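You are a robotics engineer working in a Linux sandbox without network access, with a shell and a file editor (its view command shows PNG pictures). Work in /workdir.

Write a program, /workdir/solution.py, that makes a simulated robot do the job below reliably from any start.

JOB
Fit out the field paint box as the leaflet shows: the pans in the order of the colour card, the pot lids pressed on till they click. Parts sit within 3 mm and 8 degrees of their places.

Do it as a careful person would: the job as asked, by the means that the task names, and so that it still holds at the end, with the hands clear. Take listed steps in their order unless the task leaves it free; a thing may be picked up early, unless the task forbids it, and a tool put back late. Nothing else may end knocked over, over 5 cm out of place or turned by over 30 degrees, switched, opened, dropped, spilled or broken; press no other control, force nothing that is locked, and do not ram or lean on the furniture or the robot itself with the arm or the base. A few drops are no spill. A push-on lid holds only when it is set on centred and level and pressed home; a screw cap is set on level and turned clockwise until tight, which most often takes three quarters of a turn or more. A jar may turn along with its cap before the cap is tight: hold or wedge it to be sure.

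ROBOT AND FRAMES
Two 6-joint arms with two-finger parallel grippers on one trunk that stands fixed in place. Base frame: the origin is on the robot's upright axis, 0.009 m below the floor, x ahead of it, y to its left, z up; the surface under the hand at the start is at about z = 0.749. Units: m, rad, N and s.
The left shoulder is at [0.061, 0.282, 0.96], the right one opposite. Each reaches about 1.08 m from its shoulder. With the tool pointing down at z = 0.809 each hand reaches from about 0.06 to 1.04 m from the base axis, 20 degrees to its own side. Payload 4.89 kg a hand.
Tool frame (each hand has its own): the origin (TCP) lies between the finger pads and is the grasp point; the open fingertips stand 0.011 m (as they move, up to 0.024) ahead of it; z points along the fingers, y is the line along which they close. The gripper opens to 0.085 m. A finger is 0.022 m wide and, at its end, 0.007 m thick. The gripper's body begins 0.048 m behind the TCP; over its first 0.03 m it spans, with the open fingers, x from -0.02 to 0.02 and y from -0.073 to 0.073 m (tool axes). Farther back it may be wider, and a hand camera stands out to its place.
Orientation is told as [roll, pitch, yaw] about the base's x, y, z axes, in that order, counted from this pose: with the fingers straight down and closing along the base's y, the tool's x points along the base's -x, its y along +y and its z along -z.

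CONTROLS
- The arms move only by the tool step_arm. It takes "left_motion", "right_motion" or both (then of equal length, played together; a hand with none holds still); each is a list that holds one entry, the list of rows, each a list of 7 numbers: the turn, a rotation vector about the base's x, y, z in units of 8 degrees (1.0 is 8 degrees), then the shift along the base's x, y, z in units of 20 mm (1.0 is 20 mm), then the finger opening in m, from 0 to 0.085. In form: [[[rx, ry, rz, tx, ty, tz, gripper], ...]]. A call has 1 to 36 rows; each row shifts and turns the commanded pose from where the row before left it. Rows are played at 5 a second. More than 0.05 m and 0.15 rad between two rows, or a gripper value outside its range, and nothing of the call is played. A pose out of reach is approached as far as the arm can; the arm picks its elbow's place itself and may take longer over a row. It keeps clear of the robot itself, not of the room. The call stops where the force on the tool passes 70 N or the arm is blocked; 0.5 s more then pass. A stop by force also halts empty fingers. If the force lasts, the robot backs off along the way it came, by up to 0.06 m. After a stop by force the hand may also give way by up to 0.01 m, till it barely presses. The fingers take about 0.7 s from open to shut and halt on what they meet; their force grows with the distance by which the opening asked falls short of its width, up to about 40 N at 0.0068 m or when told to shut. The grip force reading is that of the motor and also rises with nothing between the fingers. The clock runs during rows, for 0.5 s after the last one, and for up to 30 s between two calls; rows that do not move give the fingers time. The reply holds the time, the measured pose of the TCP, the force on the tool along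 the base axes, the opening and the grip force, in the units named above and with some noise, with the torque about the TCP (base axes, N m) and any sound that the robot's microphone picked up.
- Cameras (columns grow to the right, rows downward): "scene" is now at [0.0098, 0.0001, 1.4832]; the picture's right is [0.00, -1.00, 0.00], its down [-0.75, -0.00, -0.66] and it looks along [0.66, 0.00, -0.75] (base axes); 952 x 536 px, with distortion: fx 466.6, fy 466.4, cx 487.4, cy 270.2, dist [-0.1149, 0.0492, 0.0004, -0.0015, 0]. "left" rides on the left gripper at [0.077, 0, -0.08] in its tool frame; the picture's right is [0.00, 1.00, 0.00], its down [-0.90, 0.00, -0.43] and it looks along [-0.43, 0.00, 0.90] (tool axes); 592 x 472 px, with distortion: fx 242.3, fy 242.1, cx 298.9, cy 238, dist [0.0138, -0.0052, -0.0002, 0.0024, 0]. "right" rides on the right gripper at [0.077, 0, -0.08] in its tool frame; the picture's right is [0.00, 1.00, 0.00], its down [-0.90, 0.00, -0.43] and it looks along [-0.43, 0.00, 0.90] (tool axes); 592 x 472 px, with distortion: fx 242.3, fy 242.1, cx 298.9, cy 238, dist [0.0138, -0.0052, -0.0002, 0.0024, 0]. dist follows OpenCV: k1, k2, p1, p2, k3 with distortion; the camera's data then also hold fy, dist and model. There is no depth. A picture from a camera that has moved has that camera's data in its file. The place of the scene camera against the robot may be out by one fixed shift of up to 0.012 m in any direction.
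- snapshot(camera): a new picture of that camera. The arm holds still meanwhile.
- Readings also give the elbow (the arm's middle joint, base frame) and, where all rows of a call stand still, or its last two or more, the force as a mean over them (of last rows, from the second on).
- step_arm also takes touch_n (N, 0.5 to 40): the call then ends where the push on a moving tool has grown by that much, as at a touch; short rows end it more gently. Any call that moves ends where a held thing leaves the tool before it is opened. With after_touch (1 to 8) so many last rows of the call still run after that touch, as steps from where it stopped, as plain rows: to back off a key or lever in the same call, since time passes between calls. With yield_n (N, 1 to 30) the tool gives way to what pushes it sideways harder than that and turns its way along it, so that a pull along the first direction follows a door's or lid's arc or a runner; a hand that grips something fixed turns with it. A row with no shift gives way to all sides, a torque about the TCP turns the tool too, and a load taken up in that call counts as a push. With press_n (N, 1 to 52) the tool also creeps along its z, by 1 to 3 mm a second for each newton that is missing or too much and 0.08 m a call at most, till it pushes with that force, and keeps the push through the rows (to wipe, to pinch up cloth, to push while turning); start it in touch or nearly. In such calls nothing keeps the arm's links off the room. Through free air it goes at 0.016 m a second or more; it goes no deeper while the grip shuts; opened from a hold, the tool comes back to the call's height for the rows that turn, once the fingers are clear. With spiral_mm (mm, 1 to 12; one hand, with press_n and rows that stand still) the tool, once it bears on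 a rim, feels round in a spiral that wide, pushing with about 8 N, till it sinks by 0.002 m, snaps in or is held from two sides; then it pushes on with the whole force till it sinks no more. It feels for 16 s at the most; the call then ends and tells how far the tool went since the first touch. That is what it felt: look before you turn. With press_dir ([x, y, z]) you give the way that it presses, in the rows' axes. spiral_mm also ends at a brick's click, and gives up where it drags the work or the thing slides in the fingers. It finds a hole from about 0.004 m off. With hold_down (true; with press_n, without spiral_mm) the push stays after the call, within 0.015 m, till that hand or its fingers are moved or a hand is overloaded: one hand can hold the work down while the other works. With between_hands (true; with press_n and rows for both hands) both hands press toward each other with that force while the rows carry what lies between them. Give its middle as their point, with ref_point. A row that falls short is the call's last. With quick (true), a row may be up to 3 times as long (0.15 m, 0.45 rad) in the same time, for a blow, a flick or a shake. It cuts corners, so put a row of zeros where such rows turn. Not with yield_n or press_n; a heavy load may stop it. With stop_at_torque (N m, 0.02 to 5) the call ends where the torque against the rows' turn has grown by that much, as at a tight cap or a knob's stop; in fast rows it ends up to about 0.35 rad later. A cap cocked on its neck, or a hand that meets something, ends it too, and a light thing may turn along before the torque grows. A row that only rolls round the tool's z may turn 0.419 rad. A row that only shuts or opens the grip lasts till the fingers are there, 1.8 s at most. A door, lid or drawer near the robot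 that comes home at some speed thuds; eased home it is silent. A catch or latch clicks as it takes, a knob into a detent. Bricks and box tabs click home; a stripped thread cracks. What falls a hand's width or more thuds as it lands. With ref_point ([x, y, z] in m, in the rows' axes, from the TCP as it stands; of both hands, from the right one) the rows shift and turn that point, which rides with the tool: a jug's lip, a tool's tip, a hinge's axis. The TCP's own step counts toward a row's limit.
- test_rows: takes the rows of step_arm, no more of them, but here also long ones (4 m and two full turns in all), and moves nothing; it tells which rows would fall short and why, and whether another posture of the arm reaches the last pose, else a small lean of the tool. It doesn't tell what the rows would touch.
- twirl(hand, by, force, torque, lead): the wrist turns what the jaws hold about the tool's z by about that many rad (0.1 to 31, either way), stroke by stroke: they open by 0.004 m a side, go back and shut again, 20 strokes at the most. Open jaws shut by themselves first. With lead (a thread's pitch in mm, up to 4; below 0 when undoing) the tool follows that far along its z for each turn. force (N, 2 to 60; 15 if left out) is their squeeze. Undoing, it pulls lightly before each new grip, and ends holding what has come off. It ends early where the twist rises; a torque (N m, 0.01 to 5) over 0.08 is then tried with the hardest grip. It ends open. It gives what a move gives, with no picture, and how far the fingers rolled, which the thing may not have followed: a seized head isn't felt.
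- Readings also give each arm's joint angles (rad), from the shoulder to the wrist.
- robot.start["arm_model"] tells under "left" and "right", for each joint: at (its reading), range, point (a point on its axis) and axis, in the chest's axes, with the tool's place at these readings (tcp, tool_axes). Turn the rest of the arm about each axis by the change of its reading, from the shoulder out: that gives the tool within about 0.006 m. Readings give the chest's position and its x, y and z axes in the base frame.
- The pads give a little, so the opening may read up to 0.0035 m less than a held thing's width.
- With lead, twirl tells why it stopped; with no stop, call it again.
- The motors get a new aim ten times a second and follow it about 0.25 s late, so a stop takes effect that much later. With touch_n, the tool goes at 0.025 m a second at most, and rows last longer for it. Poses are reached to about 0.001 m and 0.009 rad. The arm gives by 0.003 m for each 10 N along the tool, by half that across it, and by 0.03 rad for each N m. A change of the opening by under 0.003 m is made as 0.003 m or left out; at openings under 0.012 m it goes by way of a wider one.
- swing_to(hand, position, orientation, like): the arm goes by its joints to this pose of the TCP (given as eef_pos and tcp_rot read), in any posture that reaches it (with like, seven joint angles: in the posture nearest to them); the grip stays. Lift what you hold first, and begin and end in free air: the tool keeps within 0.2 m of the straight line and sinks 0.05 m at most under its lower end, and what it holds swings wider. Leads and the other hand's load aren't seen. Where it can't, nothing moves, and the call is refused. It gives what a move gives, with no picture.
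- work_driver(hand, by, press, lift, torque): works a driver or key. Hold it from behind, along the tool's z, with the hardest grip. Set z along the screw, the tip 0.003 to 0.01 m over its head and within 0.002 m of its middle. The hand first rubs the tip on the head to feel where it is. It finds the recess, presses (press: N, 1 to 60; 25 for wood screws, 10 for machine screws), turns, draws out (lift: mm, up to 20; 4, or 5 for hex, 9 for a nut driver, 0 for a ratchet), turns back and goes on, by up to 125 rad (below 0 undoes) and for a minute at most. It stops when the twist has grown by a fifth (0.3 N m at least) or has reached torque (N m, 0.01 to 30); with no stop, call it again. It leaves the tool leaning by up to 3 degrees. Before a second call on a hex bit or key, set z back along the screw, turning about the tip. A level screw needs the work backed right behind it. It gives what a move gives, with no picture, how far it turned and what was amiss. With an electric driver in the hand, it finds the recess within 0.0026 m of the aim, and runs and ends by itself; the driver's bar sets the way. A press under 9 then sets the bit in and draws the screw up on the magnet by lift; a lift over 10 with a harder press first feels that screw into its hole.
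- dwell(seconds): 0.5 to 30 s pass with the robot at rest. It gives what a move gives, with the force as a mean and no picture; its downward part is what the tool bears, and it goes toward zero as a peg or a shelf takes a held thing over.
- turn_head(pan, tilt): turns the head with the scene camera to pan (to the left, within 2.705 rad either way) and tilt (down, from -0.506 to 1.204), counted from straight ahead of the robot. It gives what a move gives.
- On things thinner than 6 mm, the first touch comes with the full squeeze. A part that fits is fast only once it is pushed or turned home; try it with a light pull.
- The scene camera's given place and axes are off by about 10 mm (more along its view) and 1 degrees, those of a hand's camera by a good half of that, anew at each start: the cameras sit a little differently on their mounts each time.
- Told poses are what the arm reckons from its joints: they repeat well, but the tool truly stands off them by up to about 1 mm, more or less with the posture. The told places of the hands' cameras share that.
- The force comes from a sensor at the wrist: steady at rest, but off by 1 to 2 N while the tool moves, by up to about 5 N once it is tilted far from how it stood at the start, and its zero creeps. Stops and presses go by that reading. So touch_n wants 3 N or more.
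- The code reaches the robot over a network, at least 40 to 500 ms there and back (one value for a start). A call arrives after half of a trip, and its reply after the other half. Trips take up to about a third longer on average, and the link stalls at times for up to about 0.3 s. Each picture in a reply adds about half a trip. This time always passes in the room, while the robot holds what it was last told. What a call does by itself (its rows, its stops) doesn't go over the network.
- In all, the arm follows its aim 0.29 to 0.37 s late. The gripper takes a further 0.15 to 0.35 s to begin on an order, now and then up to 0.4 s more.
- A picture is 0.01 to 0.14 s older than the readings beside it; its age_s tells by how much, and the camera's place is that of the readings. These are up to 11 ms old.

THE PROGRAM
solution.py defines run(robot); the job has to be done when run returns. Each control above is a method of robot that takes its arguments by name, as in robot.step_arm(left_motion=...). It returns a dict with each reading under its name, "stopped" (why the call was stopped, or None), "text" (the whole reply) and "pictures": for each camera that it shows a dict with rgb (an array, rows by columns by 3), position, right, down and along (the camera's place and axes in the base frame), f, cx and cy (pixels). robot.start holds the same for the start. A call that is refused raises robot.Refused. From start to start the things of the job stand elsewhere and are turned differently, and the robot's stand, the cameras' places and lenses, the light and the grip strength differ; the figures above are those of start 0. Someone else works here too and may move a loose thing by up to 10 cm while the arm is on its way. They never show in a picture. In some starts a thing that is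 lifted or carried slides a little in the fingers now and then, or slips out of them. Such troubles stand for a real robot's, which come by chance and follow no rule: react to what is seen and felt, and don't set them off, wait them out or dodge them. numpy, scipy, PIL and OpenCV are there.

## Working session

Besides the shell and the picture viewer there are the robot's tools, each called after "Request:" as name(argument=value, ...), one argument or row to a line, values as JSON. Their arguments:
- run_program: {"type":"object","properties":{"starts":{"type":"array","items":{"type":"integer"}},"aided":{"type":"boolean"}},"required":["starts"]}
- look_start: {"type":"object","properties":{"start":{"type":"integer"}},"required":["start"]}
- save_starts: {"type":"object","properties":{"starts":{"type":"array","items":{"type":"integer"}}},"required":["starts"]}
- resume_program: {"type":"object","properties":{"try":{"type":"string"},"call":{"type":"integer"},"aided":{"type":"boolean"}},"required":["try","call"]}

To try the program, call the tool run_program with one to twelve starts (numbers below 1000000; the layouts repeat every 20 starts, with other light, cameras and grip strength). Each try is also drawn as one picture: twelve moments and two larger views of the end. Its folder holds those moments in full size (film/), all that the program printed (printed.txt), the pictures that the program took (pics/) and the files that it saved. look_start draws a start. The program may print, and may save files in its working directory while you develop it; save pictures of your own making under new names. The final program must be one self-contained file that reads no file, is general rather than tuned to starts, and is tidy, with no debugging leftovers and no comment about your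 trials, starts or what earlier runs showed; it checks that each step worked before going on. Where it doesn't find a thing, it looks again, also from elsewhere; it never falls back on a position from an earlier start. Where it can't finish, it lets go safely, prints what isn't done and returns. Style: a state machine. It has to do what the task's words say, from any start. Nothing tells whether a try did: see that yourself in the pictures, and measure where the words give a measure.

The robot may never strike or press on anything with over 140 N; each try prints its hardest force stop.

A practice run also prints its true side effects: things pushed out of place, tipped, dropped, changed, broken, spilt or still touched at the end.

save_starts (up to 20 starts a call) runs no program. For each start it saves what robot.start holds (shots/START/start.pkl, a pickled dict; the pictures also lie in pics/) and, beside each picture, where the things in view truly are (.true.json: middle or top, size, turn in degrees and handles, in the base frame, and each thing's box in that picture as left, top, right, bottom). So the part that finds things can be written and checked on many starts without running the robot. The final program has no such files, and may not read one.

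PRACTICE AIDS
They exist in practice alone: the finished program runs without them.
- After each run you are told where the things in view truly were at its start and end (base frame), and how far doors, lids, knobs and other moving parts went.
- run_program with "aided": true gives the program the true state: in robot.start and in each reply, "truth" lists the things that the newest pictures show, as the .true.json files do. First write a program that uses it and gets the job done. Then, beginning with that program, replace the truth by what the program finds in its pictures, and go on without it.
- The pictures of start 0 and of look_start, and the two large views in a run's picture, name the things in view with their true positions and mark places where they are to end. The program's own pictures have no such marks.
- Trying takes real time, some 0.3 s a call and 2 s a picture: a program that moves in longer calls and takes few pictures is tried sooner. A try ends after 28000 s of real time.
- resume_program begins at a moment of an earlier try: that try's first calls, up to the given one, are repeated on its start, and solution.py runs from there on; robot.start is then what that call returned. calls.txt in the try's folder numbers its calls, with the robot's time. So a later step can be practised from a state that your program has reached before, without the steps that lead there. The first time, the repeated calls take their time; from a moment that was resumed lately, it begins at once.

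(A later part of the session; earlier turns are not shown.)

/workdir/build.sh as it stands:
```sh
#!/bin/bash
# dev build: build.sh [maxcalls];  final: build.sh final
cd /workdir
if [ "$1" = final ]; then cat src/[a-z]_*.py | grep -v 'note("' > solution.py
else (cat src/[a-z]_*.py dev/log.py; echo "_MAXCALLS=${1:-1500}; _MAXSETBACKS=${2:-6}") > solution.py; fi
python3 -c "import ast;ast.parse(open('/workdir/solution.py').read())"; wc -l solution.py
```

Request:
run_program(
  starts=[117,145,168,191,213,234,255,276,298,319],
)

```text
start 117: the program ran to its end; ended at 1150 s after 679 calls; force stops 0; side effects: none; picture: runs/026_start117/film.png
truly, at the start (base frame, m): pan rail middle [0.733, 0.31, 0.758], turned -88.0 degrees; pan rail middle [0.572, -0.384, 0.758], turned 90.0 degrees; yellow watercolour pan middle [0.354, -0.31, 0.757], turned -82.0 degrees; orange watercolour pan middle [0.429, 0.201, 0.761], turned 115.0 degrees; red watercolour pan middle [0.337, -0.104, 0.752], turned -77.0 degrees; pink watercolour pan middle [0.495, 0.188, 0.761], turned -156.0 degrees; purple watercolour pan middle [0.369, 0.143, 0.752], turned -75.0 degrees; blue watercolour pan middle [0.432, -0.182, 0.761], turned -83.0 degrees; teal watercolour pan middle [0.362, 0.259, 0.752], turned 172.0 degrees; green watercolour pan middle [0.492, -0.314, 0.761], turned -2.0 degrees; beige watercolour pan middle [0.395, 0.327, 0.755], turned 179.0 degrees; brown watercolour pan middle [0.33, -0.261, 0.752], turned -95.0 degrees; grey watercolour pan middle [0.454, -0.296, 0.761], turned -172.0 degrees; black watercolour pan middle [0.487, 0.394, 0.761], turned 102.0 degrees; water pot middle [0.641, 0.227, 0.768], turned -61.0 degrees; water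 pot middle [0.706, -0.297, 0.768], turned 123.0 degrees
truly, at the end (base frame, m): pan rail middle [0.536, 0.029, 0.764], turned 86.0 degrees; pan rail middle [0.476, 0.033, 0.764], turned -94.0 degrees; yellow watercolour pan middle [0.541, 0.094, 0.77], turned 86.0 degrees; orange watercolour pan middle [0.539, 0.068, 0.77], turned -94.0 degrees; red watercolour pan middle [0.537, 0.042, 0.77], turned -94.0 degrees; pink watercolour pan middle [0.536, 0.017, 0.77], turned -94.0 degrees; purple watercolour pan middle [0.533, -0.009, 0.77], turned 86.0 degrees; blue watercolour pan middle [0.532, -0.036, 0.77], turned 86.0 degrees; teal watercolour pan middle [0.48, 0.098, 0.77], turned -93.0 degrees; green watercolour pan middle [0.478, 0.073, 0.77], turned 86.0 degrees; beige watercolour pan middle [0.477, 0.046, 0.77], turned 86.0 degrees; brown watercolour pan middle [0.475, 0.021, 0.77], turned -94.0 degrees; grey watercolour pan middle [0.473, -0.005, 0.77], turned -94.0 degrees; black watercolour pan middle [0.471, -0.031, 0.77], turned -94.0 degrees; water pot middle [0.467, -0.096, 0.774], turned -4.0 degrees; water pot middle [0.528, -0.1, 0.774], turned 176.0 degrees
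PICK: the right arm stopped in row 5 (right hand): the held thing left the tool; the commanded pose is now the measured one
INSERT: the right arm stopped in row 20 (right hand): the held thing left the tool; the commanded pose is now the measured one
SET_ASIDE: the right arm stopped in row 15 (right hand): the held thing left the tool; the commanded pose is now the measured one
PICK: the fingers did not close on the pan
The paint box is fitted out.
real 1059 cpu 138

start 145: the program ran to its end; ended at 906 s after 578 calls; force stops 0; side effects: none; picture: runs/026_start145/film.png
truly, at the start (base frame, m): pan rail middle [0.591, 0.397, 0.755], turned 42.0 degrees; pan rail middle [0.673, -0.213, 0.755], turned 37.0 degrees; yellow watercolour pan middle [0.31, 0.034, 0.749], turned -2.0 degrees; orange watercolour pan middle [0.467, 0.344, 0.758], turned 26.0 degrees; red watercolour pan middle [0.403, -0.312, 0.758], turned 179.0 degrees; pink watercolour pan middle [0.265, 0.241, 0.749], turned 56.0 degrees; purple watercolour pan middle [0.295, -0.029, 0.749], turned 4.0 degrees; blue watercolour pan middle [0.506, -0.122, 0.758], turned 49.0 degrees; teal watercolour pan middle [0.283, 0.112, 0.749], turned 76.0 degrees; green watercolour pan middle [0.569, -0.248, 0.758], turned 177.0 degrees; beige watercolour pan middle [0.249, 0.445, 0.749], turned 14.0 degrees; brown watercolour pan middle [0.446, -0.148, 0.758], turned -180.0 degrees; grey watercolour pan middle [0.356, -0.2, 0.755], turned -74.0 degrees; black watercolour pan middle [0.293, 0.34, 0.754], turned -53.0 degrees; water pot middle [0.493, 0.3, 0.765], turned -91.0 degrees; water pot middle [0.678, -0.084, 0.765], turned 34.0 degrees
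truly, at the end (base frame, m): pan rail middle [0.474, 0.136, 0.761], turned 96.0 degrees; pan rail middle [0.414, 0.129, 0.761], turned 96.0 degrees; yellow watercolour pan middle [0.467, 0.2, 0.767], turned 96.0 degrees; orange watercolour pan middle [0.47, 0.175, 0.767], turned -84.0 degrees; red watercolour pan middle [0.473, 0.148, 0.767], turned -84.0 degrees; pink watercolour pan middle [0.476, 0.122, 0.767], turned 96.0 degrees; purple watercolour pan middle [0.478, 0.097, 0.767], turned 96.0 degrees; blue watercolour pan middle [0.482, 0.071, 0.767], turned 96.0 degrees; teal watercolour pan middle [0.407, 0.193, 0.767], turned 96.0 degrees; green watercolour pan middle [0.41, 0.168, 0.767], turned -83.0 degrees; beige watercolour pan middle [0.412, 0.142, 0.767], turned 96.0 degrees; brown watercolour pan middle [0.416, 0.116, 0.767], turned -84.0 degrees; grey watercolour pan middle [0.418, 0.091, 0.767], turned 96.0 degrees; black watercolour pan middle [0.421, 0.064, 0.767], turned -84.0 degrees; water pot middle [0.428, 0.0, 0.771], turned 6.0 degrees; water pot middle [0.488, 0.006, 0.771], turned 96.0 degrees
PICK: the pan is not where it was
The paint box is fitted out.
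real 1111 cpu 287

start 168: the program ran to its end; ended at 695 s after 406 calls; force stops 0; side effects: none; picture: runs/026_start168/film.png
truly, at the start (base frame, m): pan rail middle [0.749, 0.268, 0.746], turned 75.0 degrees; pan rail middle [0.683, -0.368, 0.746], turned 134.0 degrees; yellow watercolour pan middle [0.376, -0.205, 0.74], turned 107.0 degrees; orange watercolour pan middle [0.459, 0.332, 0.749], turned 33.0 degrees; red watercolour pan middle [0.433, -0.375, 0.749], turned -164.0 degrees; pink watercolour pan middle [0.548, 0.36, 0.749], turned -153.0 degrees; purple watercolour pan middle [0.466, 0.259, 0.749], turned -110.0 degrees; blue watercolour pan middle [0.556, -0.229, 0.749], turned 46.0 degrees; teal watercolour pan middle [0.4, 0.163, 0.74], turned -37.0 degrees; green watercolour pan middle [0.531, -0.292, 0.749], turned -95.0 degrees; beige watercolour pan middle [0.392, 0.073, 0.74], turned -172.0 degrees; brown watercolour pan middle [0.397, -0.112, 0.74], turned 120.0 degrees; grey watercolour pan middle [0.439, -0.31, 0.749], turned 4.0 degrees; black watercolour pan middle [0.385, -0.008, 0.74], turned 93.0 degrees; water pot middle [0.621, 0.2, 0.756], turned -99.0 degrees; water pot middle [0.674, -0.227, 0.756], turned -157.0 degrees
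truly, at the end (base frame, m): pan rail middle [0.578, 0.04, 0.752], turned 88.0 degrees; pan rail middle [0.518, 0.043, 0.752], turned -92.0 degrees; yellow watercolour pan middle [0.581, 0.105, 0.758], turned -92.0 degrees; orange watercolour pan middle [0.58, 0.079, 0.758], turned 88.0 degrees; red watercolour pan middle [0.579, 0.053, 0.758], turned -92.0 degrees; pink watercolour pan middle [0.578, 0.027, 0.758], turned -92.0 degrees; purple watercolour pan middle [0.577, 0.002, 0.758], turned -92.0 degrees; blue watercolour pan middle [0.576, -0.024, 0.758], turned 88.0 degrees; teal watercolour pan middle [0.52, 0.107, 0.758], turned 88.0 degrees; green watercolour pan middle [0.519, 0.082, 0.758], turned -92.0 degrees; beige watercolour pan middle [0.518, 0.056, 0.758], turned -92.0 degrees; brown watercolour pan middle [0.517, 0.03, 0.758], turned -92.0 degrees; grey watercolour pan middle [0.516, 0.003, 0.758], turned 87.0 degrees; black watercolour pan middle [0.515, -0.023, 0.758], turned -92.0 degrees; water pot middle [0.512, -0.087, 0.762], turned -2.0 degrees; water pot middle [0.573, -0.089, 0.762], turned -92.0 degrees
The paint box is fitted out.
real 671 cpu 39

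start 191: the program ran to its end; ended at 1035 s after 597 calls; force stops 0; side effects: none; picture: runs/026_start191/film.png
truly, at the start (base frame, m): pan rail middle [0.679, 0.334, 0.747], turned -84.0 degrees; pan rail middle [0.769, -0.204, 0.747], turned 121.0 degrees; yellow watercolour pan middle [0.604, -0.338, 0.75], turned 15.0 degrees; orange watercolour pan middle [0.395, 0.431, 0.744], turned 6.0 degrees; red watercolour pan middle [0.416, -0.158, 0.741], turned 117.0 degrees; pink watercolour pan middle [0.397, 0.18, 0.741], turned -98.0 degrees; purple watercolour pan middle [0.469, 0.487, 0.744], turned -77.0 degrees; blue watercolour pan middle [0.415, -0.21, 0.741], turned -77.0 degrees; teal watercolour pan middle [0.478, 0.378, 0.75], turned 80.0 degrees; green watercolour pan middle [0.576, -0.235, 0.75], turned -89.0 degrees; beige watercolour pan middle [0.429, 0.37, 0.75], turned 167.0 degrees; brown watercolour pan middle [0.407, -0.099, 0.741], turned 110.0 degrees; grey watercolour pan middle [0.51, -0.24, 0.75], turned -78.0 degrees; black watercolour pan middle [0.569, 0.425, 0.75], turned 117.0 degrees; water pot middle [0.617, 0.274, 0.757], turned -20.0 degrees; water pot middle [0.667, -0.169, 0.757], turned 132.0 degrees
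truly, at the end (base frame, m): pan rail middle [0.586, 0.101, 0.753], turned 94.0 degrees; pan rail middle [0.526, 0.096, 0.753], turned -86.0 degrees; yellow watercolour pan middle [0.582, 0.166, 0.759], turned 94.0 degrees; orange watercolour pan middle [0.584, 0.139, 0.759], turned -86.0 degrees; red watercolour pan middle [0.585, 0.114, 0.759], turned -86.0 degrees; pink watercolour pan middle [0.587, 0.088, 0.759], turned -86.0 degrees; purple watercolour pan middle [0.589, 0.062, 0.759], turned -86.0 degrees; blue watercolour pan middle [0.591, 0.036, 0.759], turned 94.0 degrees; teal watercolour pan middle [0.521, 0.161, 0.759], turned 94.0 degrees; green watercolour pan middle [0.523, 0.135, 0.759], turned 94.0 degrees; beige watercolour pan middle [0.525, 0.109, 0.759], turned 94.0 degrees; brown watercolour pan middle [0.527, 0.083, 0.759], turned -86.0 degrees; grey watercolour pan middle [0.529, 0.057, 0.759], turned 94.0 degrees; black watercolour pan middle [0.531, 0.031, 0.759], turned -86.0 degrees; water pot middle [0.535, -0.034, 0.763], turned 94.0 degrees; water pot middle [0.596, -0.029, 0.763], turned -176.0 degrees
PICK: the fingers met something on their way to the rail
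SET_ASIDE: the left arm stopped in row 5 (left hand): the held thing left the tool; the commanded pose is now the measured one
INSERT: the left arm stopped in row 11 (left hand): the held thing left the tool; the commanded pose is now the measured one
The paint box is fitted out.
real 1038 cpu 164

start 213: the program ran to its end; ended at 898 s after 468 calls; force stops 0; side effects: none; picture: runs/026_start213/film.png
truly, at the start (base frame, m): pan rail middle [0.87, 0.189, 0.762], turned 166.0 degrees; pan rail middle [0.794, -0.454, 0.762], turned 138.0 degrees; yellow watercolour pan middle [0.471, -0.271, 0.756], turned 138.0 degrees; orange watercolour pan middle [0.553, 0.271, 0.765], turned 22.0 degrees; red watercolour pan middle [0.493, -0.195, 0.756], turned 71.0 degrees; pink watercolour pan middle [0.5, 0.122, 0.756], turned 157.0 degrees; purple watercolour pan middle [0.606, 0.249, 0.765], turned 98.0 degrees; blue watercolour pan middle [0.475, -0.419, 0.756], turned -155.0 degrees; teal watercolour pan middle [0.466, -0.11, 0.756], turned 177.0 degrees; green watercolour pan middle [0.638, -0.376, 0.765], turned 87.0 degrees; beige watercolour pan middle [0.681, 0.32, 0.759], turned 95.0 degrees; brown watercolour pan middle [0.524, -0.297, 0.765], turned -127.0 degrees; grey watercolour pan middle [0.589, -0.427, 0.765], turned 24.0 degrees; black watercolour pan middle [0.49, 0.059, 0.756], turned 137.0 degrees; water pot middle [0.727, 0.16, 0.772], turned -137.0 degrees; water pot middle [0.727, -0.293, 0.772], turned -159.0 degrees
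truly, at the end (base frame, m): pan rail middle [0.671, -0.08, 0.768], turned -93.0 degrees; pan rail middle [0.61, -0.077, 0.768], turned -93.0 degrees; yellow watercolour pan middle [0.674, -0.015, 0.774], turned -93.0 degrees; orange watercolour pan middle [0.673, -0.041, 0.774], turned 87.0 degrees; red watercolour pan middle [0.672, -0.067, 0.774], turned 87.0 degrees; pink watercolour pan middle [0.67, -0.093, 0.774], turned -93.0 degrees; purple watercolour pan middle [0.669, -0.119, 0.774], turned -93.0 degrees; blue watercolour pan middle [0.668, -0.145, 0.774], turned -93.0 degrees; teal watercolour pan middle [0.614, -0.012, 0.774], turned -93.0 degrees; green watercolour pan middle [0.613, -0.038, 0.774], turned 87.0 degrees; beige watercolour pan middle [0.611, -0.064, 0.774], turned 87.0 degrees; brown watercolour pan middle [0.609, -0.09, 0.774], turned -93.0 degrees; grey watercolour pan middle [0.609, -0.115, 0.774], turned 87.0 degrees; black watercolour pan middle [0.606, -0.142, 0.774], turned -93.0 degrees; water pot middle [0.604, -0.207, 0.778], turned -93.0 degrees; water pot middle [0.664, -0.21, 0.778], turned -93.0 degrees
SET_ASIDE: the left arm stopped in row 21 (left hand): the held thing left the tool; the commanded pose is now the measured one
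The paint box is fitted out.
real 859 cpu 91

start 234: the program ran to its end; ended at 933 s after 473 calls; force stops 0; side effects: none; picture: runs/026_start234/film.png
truly, at the start (base frame, m): pan rail middle [0.702, 0.245, 0.745], turned -87.0 degrees; pan rail middle [0.713, -0.316, 0.745], turned 92.0 degrees; yellow watercolour pan middle [0.405, -0.151, 0.739], turned 88.0 degrees; orange watercolour pan middle [0.555, 0.383, 0.748], turned -166.0 degrees; red watercolour pan middle [0.417, -0.293, 0.739], turned 167.0 degrees; pink watercolour pan middle [0.504, 0.276, 0.748], turned -114.0 degrees; purple watercolour pan middle [0.398, 0.242, 0.739], turned -110.0 degrees; blue watercolour pan middle [0.402, 0.039, 0.739], turned 147.0 degrees; teal watercolour pan middle [0.405, 0.171, 0.739], turned -20.0 degrees; green watercolour pan middle [0.662, -0.347, 0.748], turned -179.0 degrees; beige watercolour pan middle [0.492, 0.326, 0.748], turned 100.0 degrees; brown watercolour pan middle [0.525, -0.261, 0.748], turned -130.0 degrees; grey watercolour pan middle [0.567, -0.336, 0.748], turned -80.0 degrees; black watercolour pan middle [0.426, -0.012, 0.741], turned 156.0 degrees; water pot middle [0.63, 0.18, 0.755], turned -96.0 degrees; water pot middle [0.717, -0.196, 0.755], turned -62.0 degrees
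truly, at the end (base frame, m): pan rail middle [0.595, 0.018, 0.751], turned 91.0 degrees; pan rail middle [0.534, 0.018, 0.751], turned -89.0 degrees; yellow watercolour pan middle [0.594, 0.083, 0.757], turned 91.0 degrees; orange watercolour pan middle [0.595, 0.057, 0.757], turned -89.0 degrees; red watercolour pan middle [0.595, 0.031, 0.757], turned -89.0 degrees; pink watercolour pan middle [0.595, 0.005, 0.757], turned -89.0 degrees; purple watercolour pan middle [0.595, -0.021, 0.757], turned -89.0 degrees; blue watercolour pan middle [0.596, -0.047, 0.757], turned -89.0 degrees; teal watercolour pan middle [0.533, 0.083, 0.757], turned 90.0 degrees; green watercolour pan middle [0.534, 0.057, 0.757], turned -90.0 degrees; beige watercolour pan middle [0.534, 0.031, 0.757], turned -89.0 degrees; brown watercolour pan middle [0.534, 0.005, 0.757], turned -89.0 degrees; grey watercolour pan middle [0.534, -0.021, 0.757], turned 90.0 degrees; black watercolour pan middle [0.535, -0.047, 0.757], turned 90.0 degrees; water pot middle [0.535, -0.113, 0.761], turned 1.0 degrees; water pot middle [0.596, -0.112, 0.761], turned 1.0 degrees
INSERT: the right arm stopped in row 23 (right hand): the held thing left the tool; the commanded pose is now the measured one
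The paint box is fitted out.
real 848 cpu 67

start 255: the program ran to its end; ended at 784 s after 408 calls; force stops 0; side effects: none; picture: runs/026_start255/film.png
truly, at the start (base frame, m): pan rail middle [0.751, 0.297, 0.749], turned -82.0 degrees; pan rail middle [0.802, -0.221, 0.749], turned -87.0 degrees; yellow watercolour pan middle [0.499, -0.193, 0.743], turned 73.0 degrees; orange watercolour pan middle [0.63, 0.345, 0.752], turned -147.0 degrees; red watercolour pan middle [0.488, -0.085, 0.743], turned 170.0 degrees; pink watercolour pan middle [0.541, 0.418, 0.752], turned 0.0 degrees; purple watercolour pan middle [0.623, 0.239, 0.752], turned 109.0 degrees; blue watercolour pan middle [0.521, -0.326, 0.743], turned -122.0 degrees; teal watercolour pan middle [0.467, 0.222, 0.743], turned -143.0 degrees; green watercolour pan middle [0.807, -0.338, 0.752], turned 11.0 degrees; beige watercolour pan middle [0.477, 0.173, 0.743], turned -71.0 degrees; brown watercolour pan middle [0.705, -0.139, 0.752], turned 90.0 degrees; grey watercolour pan middle [0.701, -0.28, 0.752], turned 10.0 degrees; black watercolour pan middle [0.478, 0.107, 0.743], turned -122.0 degrees; water pot middle [0.832, 0.298, 0.759], turned 64.0 degrees; water pot middle [0.748, -0.354, 0.759], turned 62.0 degrees
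truly, at the end (base frame, m): pan rail middle [0.664, 0.061, 0.755], turned 96.0 degrees; pan rail middle [0.604, 0.055, 0.755], turned 96.0 degrees; yellow watercolour pan middle [0.658, 0.126, 0.761], turned 95.0 degrees; orange watercolour pan middle [0.66, 0.1, 0.761], turned -84.0 degrees; red watercolour pan middle [0.663, 0.074, 0.761], turned -84.0 degrees; pink watercolour pan middle [0.666, 0.049, 0.761], turned 95.0 degrees; purple watercolour pan middle [0.668, 0.022, 0.761], turned -84.0 degrees; blue watercolour pan middle [0.67, -0.004, 0.761], turned -85.0 degrees; teal watercolour pan middle [0.598, 0.119, 0.761], turned -85.0 degrees; green watercolour pan middle [0.6, 0.094, 0.761], turned 95.0 degrees; beige watercolour pan middle [0.602, 0.068, 0.761], turned 96.0 degrees; brown watercolour pan middle [0.605, 0.042, 0.761], turned -84.0 degrees; grey watercolour pan middle [0.608, 0.016, 0.761], turned 96.0 degrees; black watercolour pan middle [0.61, -0.01, 0.761], turned -84.0 degrees; water pot middle [0.616, -0.075, 0.765], turned -174.0 degrees; water pot middle [0.677, -0.068, 0.765], turned -174.0 degrees
The paint box is fitted out.
real 691 cpu 36

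start 276: the program ran to its end; ended at 770 s after 433 calls; force stops 0; side effects: none; picture: runs/026_start276/film.png
truly, at the start (base frame, m): pan rail middle [0.811, 0.245, 0.75], turned 61.0 degrees; pan rail middle [0.762, -0.343, 0.75], turned 3.0 degrees; yellow watercolour pan middle [0.442, -0.148, 0.744], turned -24.0 degrees; orange watercolour pan middle [0.54, 0.179, 0.753], turned 139.0 degrees; red watercolour pan middle [0.455, -0.084, 0.744], turned -73.0 degrees; pink watercolour pan middle [0.626, 0.261, 0.753], turned -8.0 degrees; purple watercolour pan middle [0.517, 0.383, 0.744], turned -120.0 degrees; blue watercolour pan middle [0.546, -0.174, 0.753], turned 57.0 degrees; teal watercolour pan middle [0.47, 0.031, 0.744], turned -120.0 degrees; green watercolour pan middle [0.463, -0.342, 0.753], turned 54.0 degrees; beige watercolour pan middle [0.716, 0.33, 0.753], turned -105.0 degrees; brown watercolour pan middle [0.569, -0.401, 0.753], turned -81.0 degrees; grey watercolour pan middle [0.511, -0.301, 0.753], turned -89.0 degrees; black watercolour pan middle [0.678, 0.4, 0.75], turned 124.0 degrees; water pot middle [0.703, 0.19, 0.76], turned -73.0 degrees; water pot middle [0.744, -0.265, 0.76], turned -163.0 degrees
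truly, at the end (base frame, m): pan rail middle [0.651, 0.018, 0.756], turned 83.0 degrees; pan rail middle [0.59, 0.026, 0.756], turned 83.0 degrees; yellow watercolour pan middle [0.659, 0.083, 0.762], turned 83.0 degrees; orange watercolour pan middle [0.655, 0.057, 0.762], turned -97.0 degrees; red watercolour pan middle [0.652, 0.032, 0.762], turned 83.0 degrees; pink watercolour pan middle [0.649, 0.006, 0.762], turned 83.0 degrees; purple watercolour pan middle [0.647, -0.021, 0.762], turned -97.0 degrees; blue watercolour pan middle [0.644, -0.046, 0.762], turned 83.0 degrees; teal watercolour pan middle [0.598, 0.09, 0.762], turned -97.0 degrees; green watercolour pan middle [0.595, 0.064, 0.762], turned 83.0 degrees; beige watercolour pan middle [0.592, 0.039, 0.762], turned -97.0 degrees; brown watercolour pan middle [0.589, 0.013, 0.762], turned 83.0 degrees; grey watercolour pan middle [0.586, -0.013, 0.762], turned 83.0 degrees; black watercolour pan middle [0.582, -0.039, 0.762], turned -97.0 degrees; water pot middle [0.575, -0.103, 0.766], turned -7.0 degrees; water pot middle [0.636, -0.11, 0.766], turned -97.0 degrees
The paint box is fitted out.
real 706 cpu 37

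start 298: the program ran to its end; ended at 951 s after 616 calls; force stops 0; side effects: none; picture: runs/026_start298/film.png
truly, at the start (base frame, m): pan rail middle [0.609, 0.286, 0.745], turned 5.0 degrees; pan rail middle [0.651, -0.152, 0.745], turned -87.0 degrees; yellow watercolour pan middle [0.441, -0.361, 0.739], turned -83.0 degrees; orange watercolour pan middle [0.377, 0.416, 0.748], turned -38.0 degrees; red watercolour pan middle [0.346, -0.047, 0.739], turned -9.0 degrees; pink watercolour pan middle [0.432, 0.254, 0.748], turned -136.0 degrees; purple watercolour pan middle [0.287, 0.445, 0.739], turned 121.0 degrees; blue watercolour pan middle [0.329, 0.05, 0.739], turned 5.0 degrees; teal watercolour pan middle [0.298, 0.267, 0.739], turned -32.0 degrees; green watercolour pan middle [0.535, -0.208, 0.748], turned -20.0 degrees; beige watercolour pan middle [0.319, 0.16, 0.739], turned 179.0 degrees; brown watercolour pan middle [0.373, -0.098, 0.743], turned -22.0 degrees; grey watercolour pan middle [0.416, -0.275, 0.748], turned -38.0 degrees; black watercolour pan middle [0.326, 0.348, 0.744], turned -61.0 degrees; water pot middle [0.691, 0.386, 0.755], turned -53.0 degrees; water pot middle [0.702, -0.058, 0.755], turned -166.0 degrees
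truly, at the end (base frame, m): pan rail middle [0.51, 0.128, 0.751], turned 96.0 degrees; pan rail middle [0.45, 0.122, 0.751], turned 96.0 degrees; yellow watercolour pan middle [0.503, 0.193, 0.757], turned -83.0 degrees; orange watercolour pan middle [0.506, 0.166, 0.757], turned 96.0 degrees; red watercolour pan middle [0.509, 0.141, 0.757], turned 96.0 degrees; pink watercolour pan middle [0.511, 0.115, 0.757], turned -84.0 degrees; purple watercolour pan middle [0.515, 0.089, 0.757], turned 96.0 degrees; blue watercolour pan middle [0.517, 0.063, 0.757], turned 96.0 degrees; teal watercolour pan middle [0.443, 0.186, 0.757], turned 96.0 degrees; green watercolour pan middle [0.446, 0.16, 0.757], turned 96.0 degrees; beige watercolour pan middle [0.448, 0.135, 0.757], turned -84.0 degrees; brown watercolour pan middle [0.451, 0.109, 0.757], turned 96.0 degrees; grey watercolour pan middle [0.454, 0.083, 0.757], turned 96.0 degrees; black watercolour pan middle [0.457, 0.057, 0.757], turned 96.0 degrees; water pot middle [0.464, -0.008, 0.761], turned 6.0 degrees; water pot middle [0.524, -0.001, 0.761], turned -84.0 degrees
INSERT: the right arm stopped in row 6 (right hand): the held thing left the tool; the commanded pose is now the measured one
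The paint box is fitted out.
real 949 cpu 157

start 319: the program ran to its end; ended at 973 s after 562 calls; force stops 0; side effects: none; picture: runs/026_start319/film.png
truly, at the start (base frame, m): pan rail middle [0.595, 0.113, 0.75], turned -66.0 degrees; pan rail middle [0.651, -0.395, 0.75], turned -77.0 degrees; yellow watercolour pan middle [0.393, -0.36, 0.753], turned -106.0 degrees; orange watercolour pan middle [0.382, 0.058, 0.753], turned 34.0 degrees; red watercolour pan middle [0.329, -0.318, 0.744], turned -76.0 degrees; pink watercolour pan middle [0.353, 0.175, 0.744], turned -110.0 degrees; purple watercolour pan middle [0.487, 0.044, 0.753], turned -168.0 degrees; blue watercolour pan middle [0.32, -0.206, 0.744], turned -160.0 degrees; teal watercolour pan middle [0.378, 0.259, 0.749], turned 130.0 degrees; green watercolour pan middle [0.337, -0.369, 0.75], turned 85.0 degrees; beige watercolour pan middle [0.46, 0.284, 0.753], turned -42.0 degrees; brown watercolour pan middle [0.301, -0.269, 0.744], turned 155.0 degrees; grey watercolour pan middle [0.52, -0.475, 0.753], turned 172.0 degrees; black watercolour pan middle [0.308, -0.091, 0.744], turned -146.0 degrees; water pot middle [0.729, 0.149, 0.76], turned 73.0 degrees; water pot middle [0.539, -0.293, 0.76], turned -2.0 degrees
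truly, at the end (base frame, m): pan rail middle [0.514, -0.089, 0.756], turned 86.0 degrees; pan rail middle [0.453, -0.084, 0.756], turned 86.0 degrees; yellow watercolour pan middle [0.518, -0.024, 0.762], turned -94.0 degrees; orange watercolour pan middle [0.517, -0.05, 0.762], turned 86.0 degrees; red watercolour pan middle [0.515, -0.076, 0.762], turned 86.0 degrees; pink watercolour pan middle [0.513, -0.102, 0.762], turned -94.0 degrees; purple watercolour pan middle [0.511, -0.127, 0.762], turned 86.0 degrees; blue watercolour pan middle [0.509, -0.153, 0.762], turned -94.0 degrees; teal watercolour pan middle [0.457, -0.019, 0.762], turned -94.0 degrees; green watercolour pan middle [0.455, -0.046, 0.762], turned -94.0 degrees; beige watercolour pan middle [0.454, -0.071, 0.762], turned 86.0 degrees; brown watercolour pan middle [0.451, -0.098, 0.762], turned -94.0 degrees; grey watercolour pan middle [0.45, -0.123, 0.762], turned 86.0 degrees; black watercolour pan middle [0.448, -0.15, 0.762], turned -94.0 degrees; water pot middle [0.443, -0.214, 0.766], turned 176.0 degrees; water pot middle [0.504, -0.218, 0.766], turned -4.0 degrees
PICK: the pan is not where it was
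INSERT: the right arm stopped in row 13 (right hand): the held thing left the tool; the commanded pose is now the measured one
The paint box is fitted out.
real 1121 cpu 287
```

```bash
cd /workdir/dev && export OMP_NUM_THREADS=1 && python3 s.py 026 | grep "==\|plan None\|touched\|forgot\|met some" | cut -c1-90; for d in ../runs/026*; do echo -n "$(basename $d) asides $(grep -c 'plan.*aside' $d/notes.txt) nudges $(grep -c ' nudge' $d/notes.txt); "; done; cd .. && ./build.sh final; md5sum solution.py
```

```text
== 026_start117
   129 plan None left yaw -15.93 lean 0.00 aside 0
   160 plan None left yaw -90.47 lean 55.00 aside 0
   273 plan None right yaw -106.76 lean 20.72 aside 0
   296 plan None right yaw -105.92 lean 38.67 aside 0
   299 touched 2.40
   317 plan None right yaw -14.89 lean 33.11 aside 0
   342 plan None right yaw -44.93 lean 35.00 aside 0
   373 plan None right yaw 90.15 lean 55.00 aside 0
== 026_start145
== 026_start168
== 026_start191
   75 touched 4.62
   75 ## PICK: the fingers met something on their way to the rail
   126 plan None left yaw 20.17 lean 0.00 aside 0
   157 plan None left yaw -90.16 lean 55.00 aside 0
   188 plan None left yaw -77.27 lean 0.00 aside 1
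   218 plan None left yaw -90.94 lean 55.00 aside 0
== 026_start213
   109 plan None left yaw -79.74 lean 0.00 aside 1
   137 plan None left yaw -118.71 lean 55.00 aside 0
== 026_start234
   135 plan None right yaw 147.32 lean 55.00 aside 1
== 026_start255
== 026_start276
== 026_start298
   176 plan None right yaw 7.35 lean 55.00 aside 0
   207 plan None right yaw 89.40 lean 55.00 aside 0
== 026_start319
   379 plan None right yaw -101.23 lean 55.00 aside 0
026_start117 asides 8 nudges 2; 026_start145 asides 5 nudges 3; 026_start168 asides 0 nudges 1; 026_start191 asides 5 nudges 1; 026_start213 asides 2 nudges 2; 026_start234 asides 1 nudges 2; 026_start255 asides 0 nudges 1; 026_start276 asides 1 nudges 0; 026_start298 asides 4 nudges 0; 026_start319 asides 5 nudges 2; 1614 solution.py
75cc7c5cf04dcdcdf40142f9de13ba38  solution.py
```

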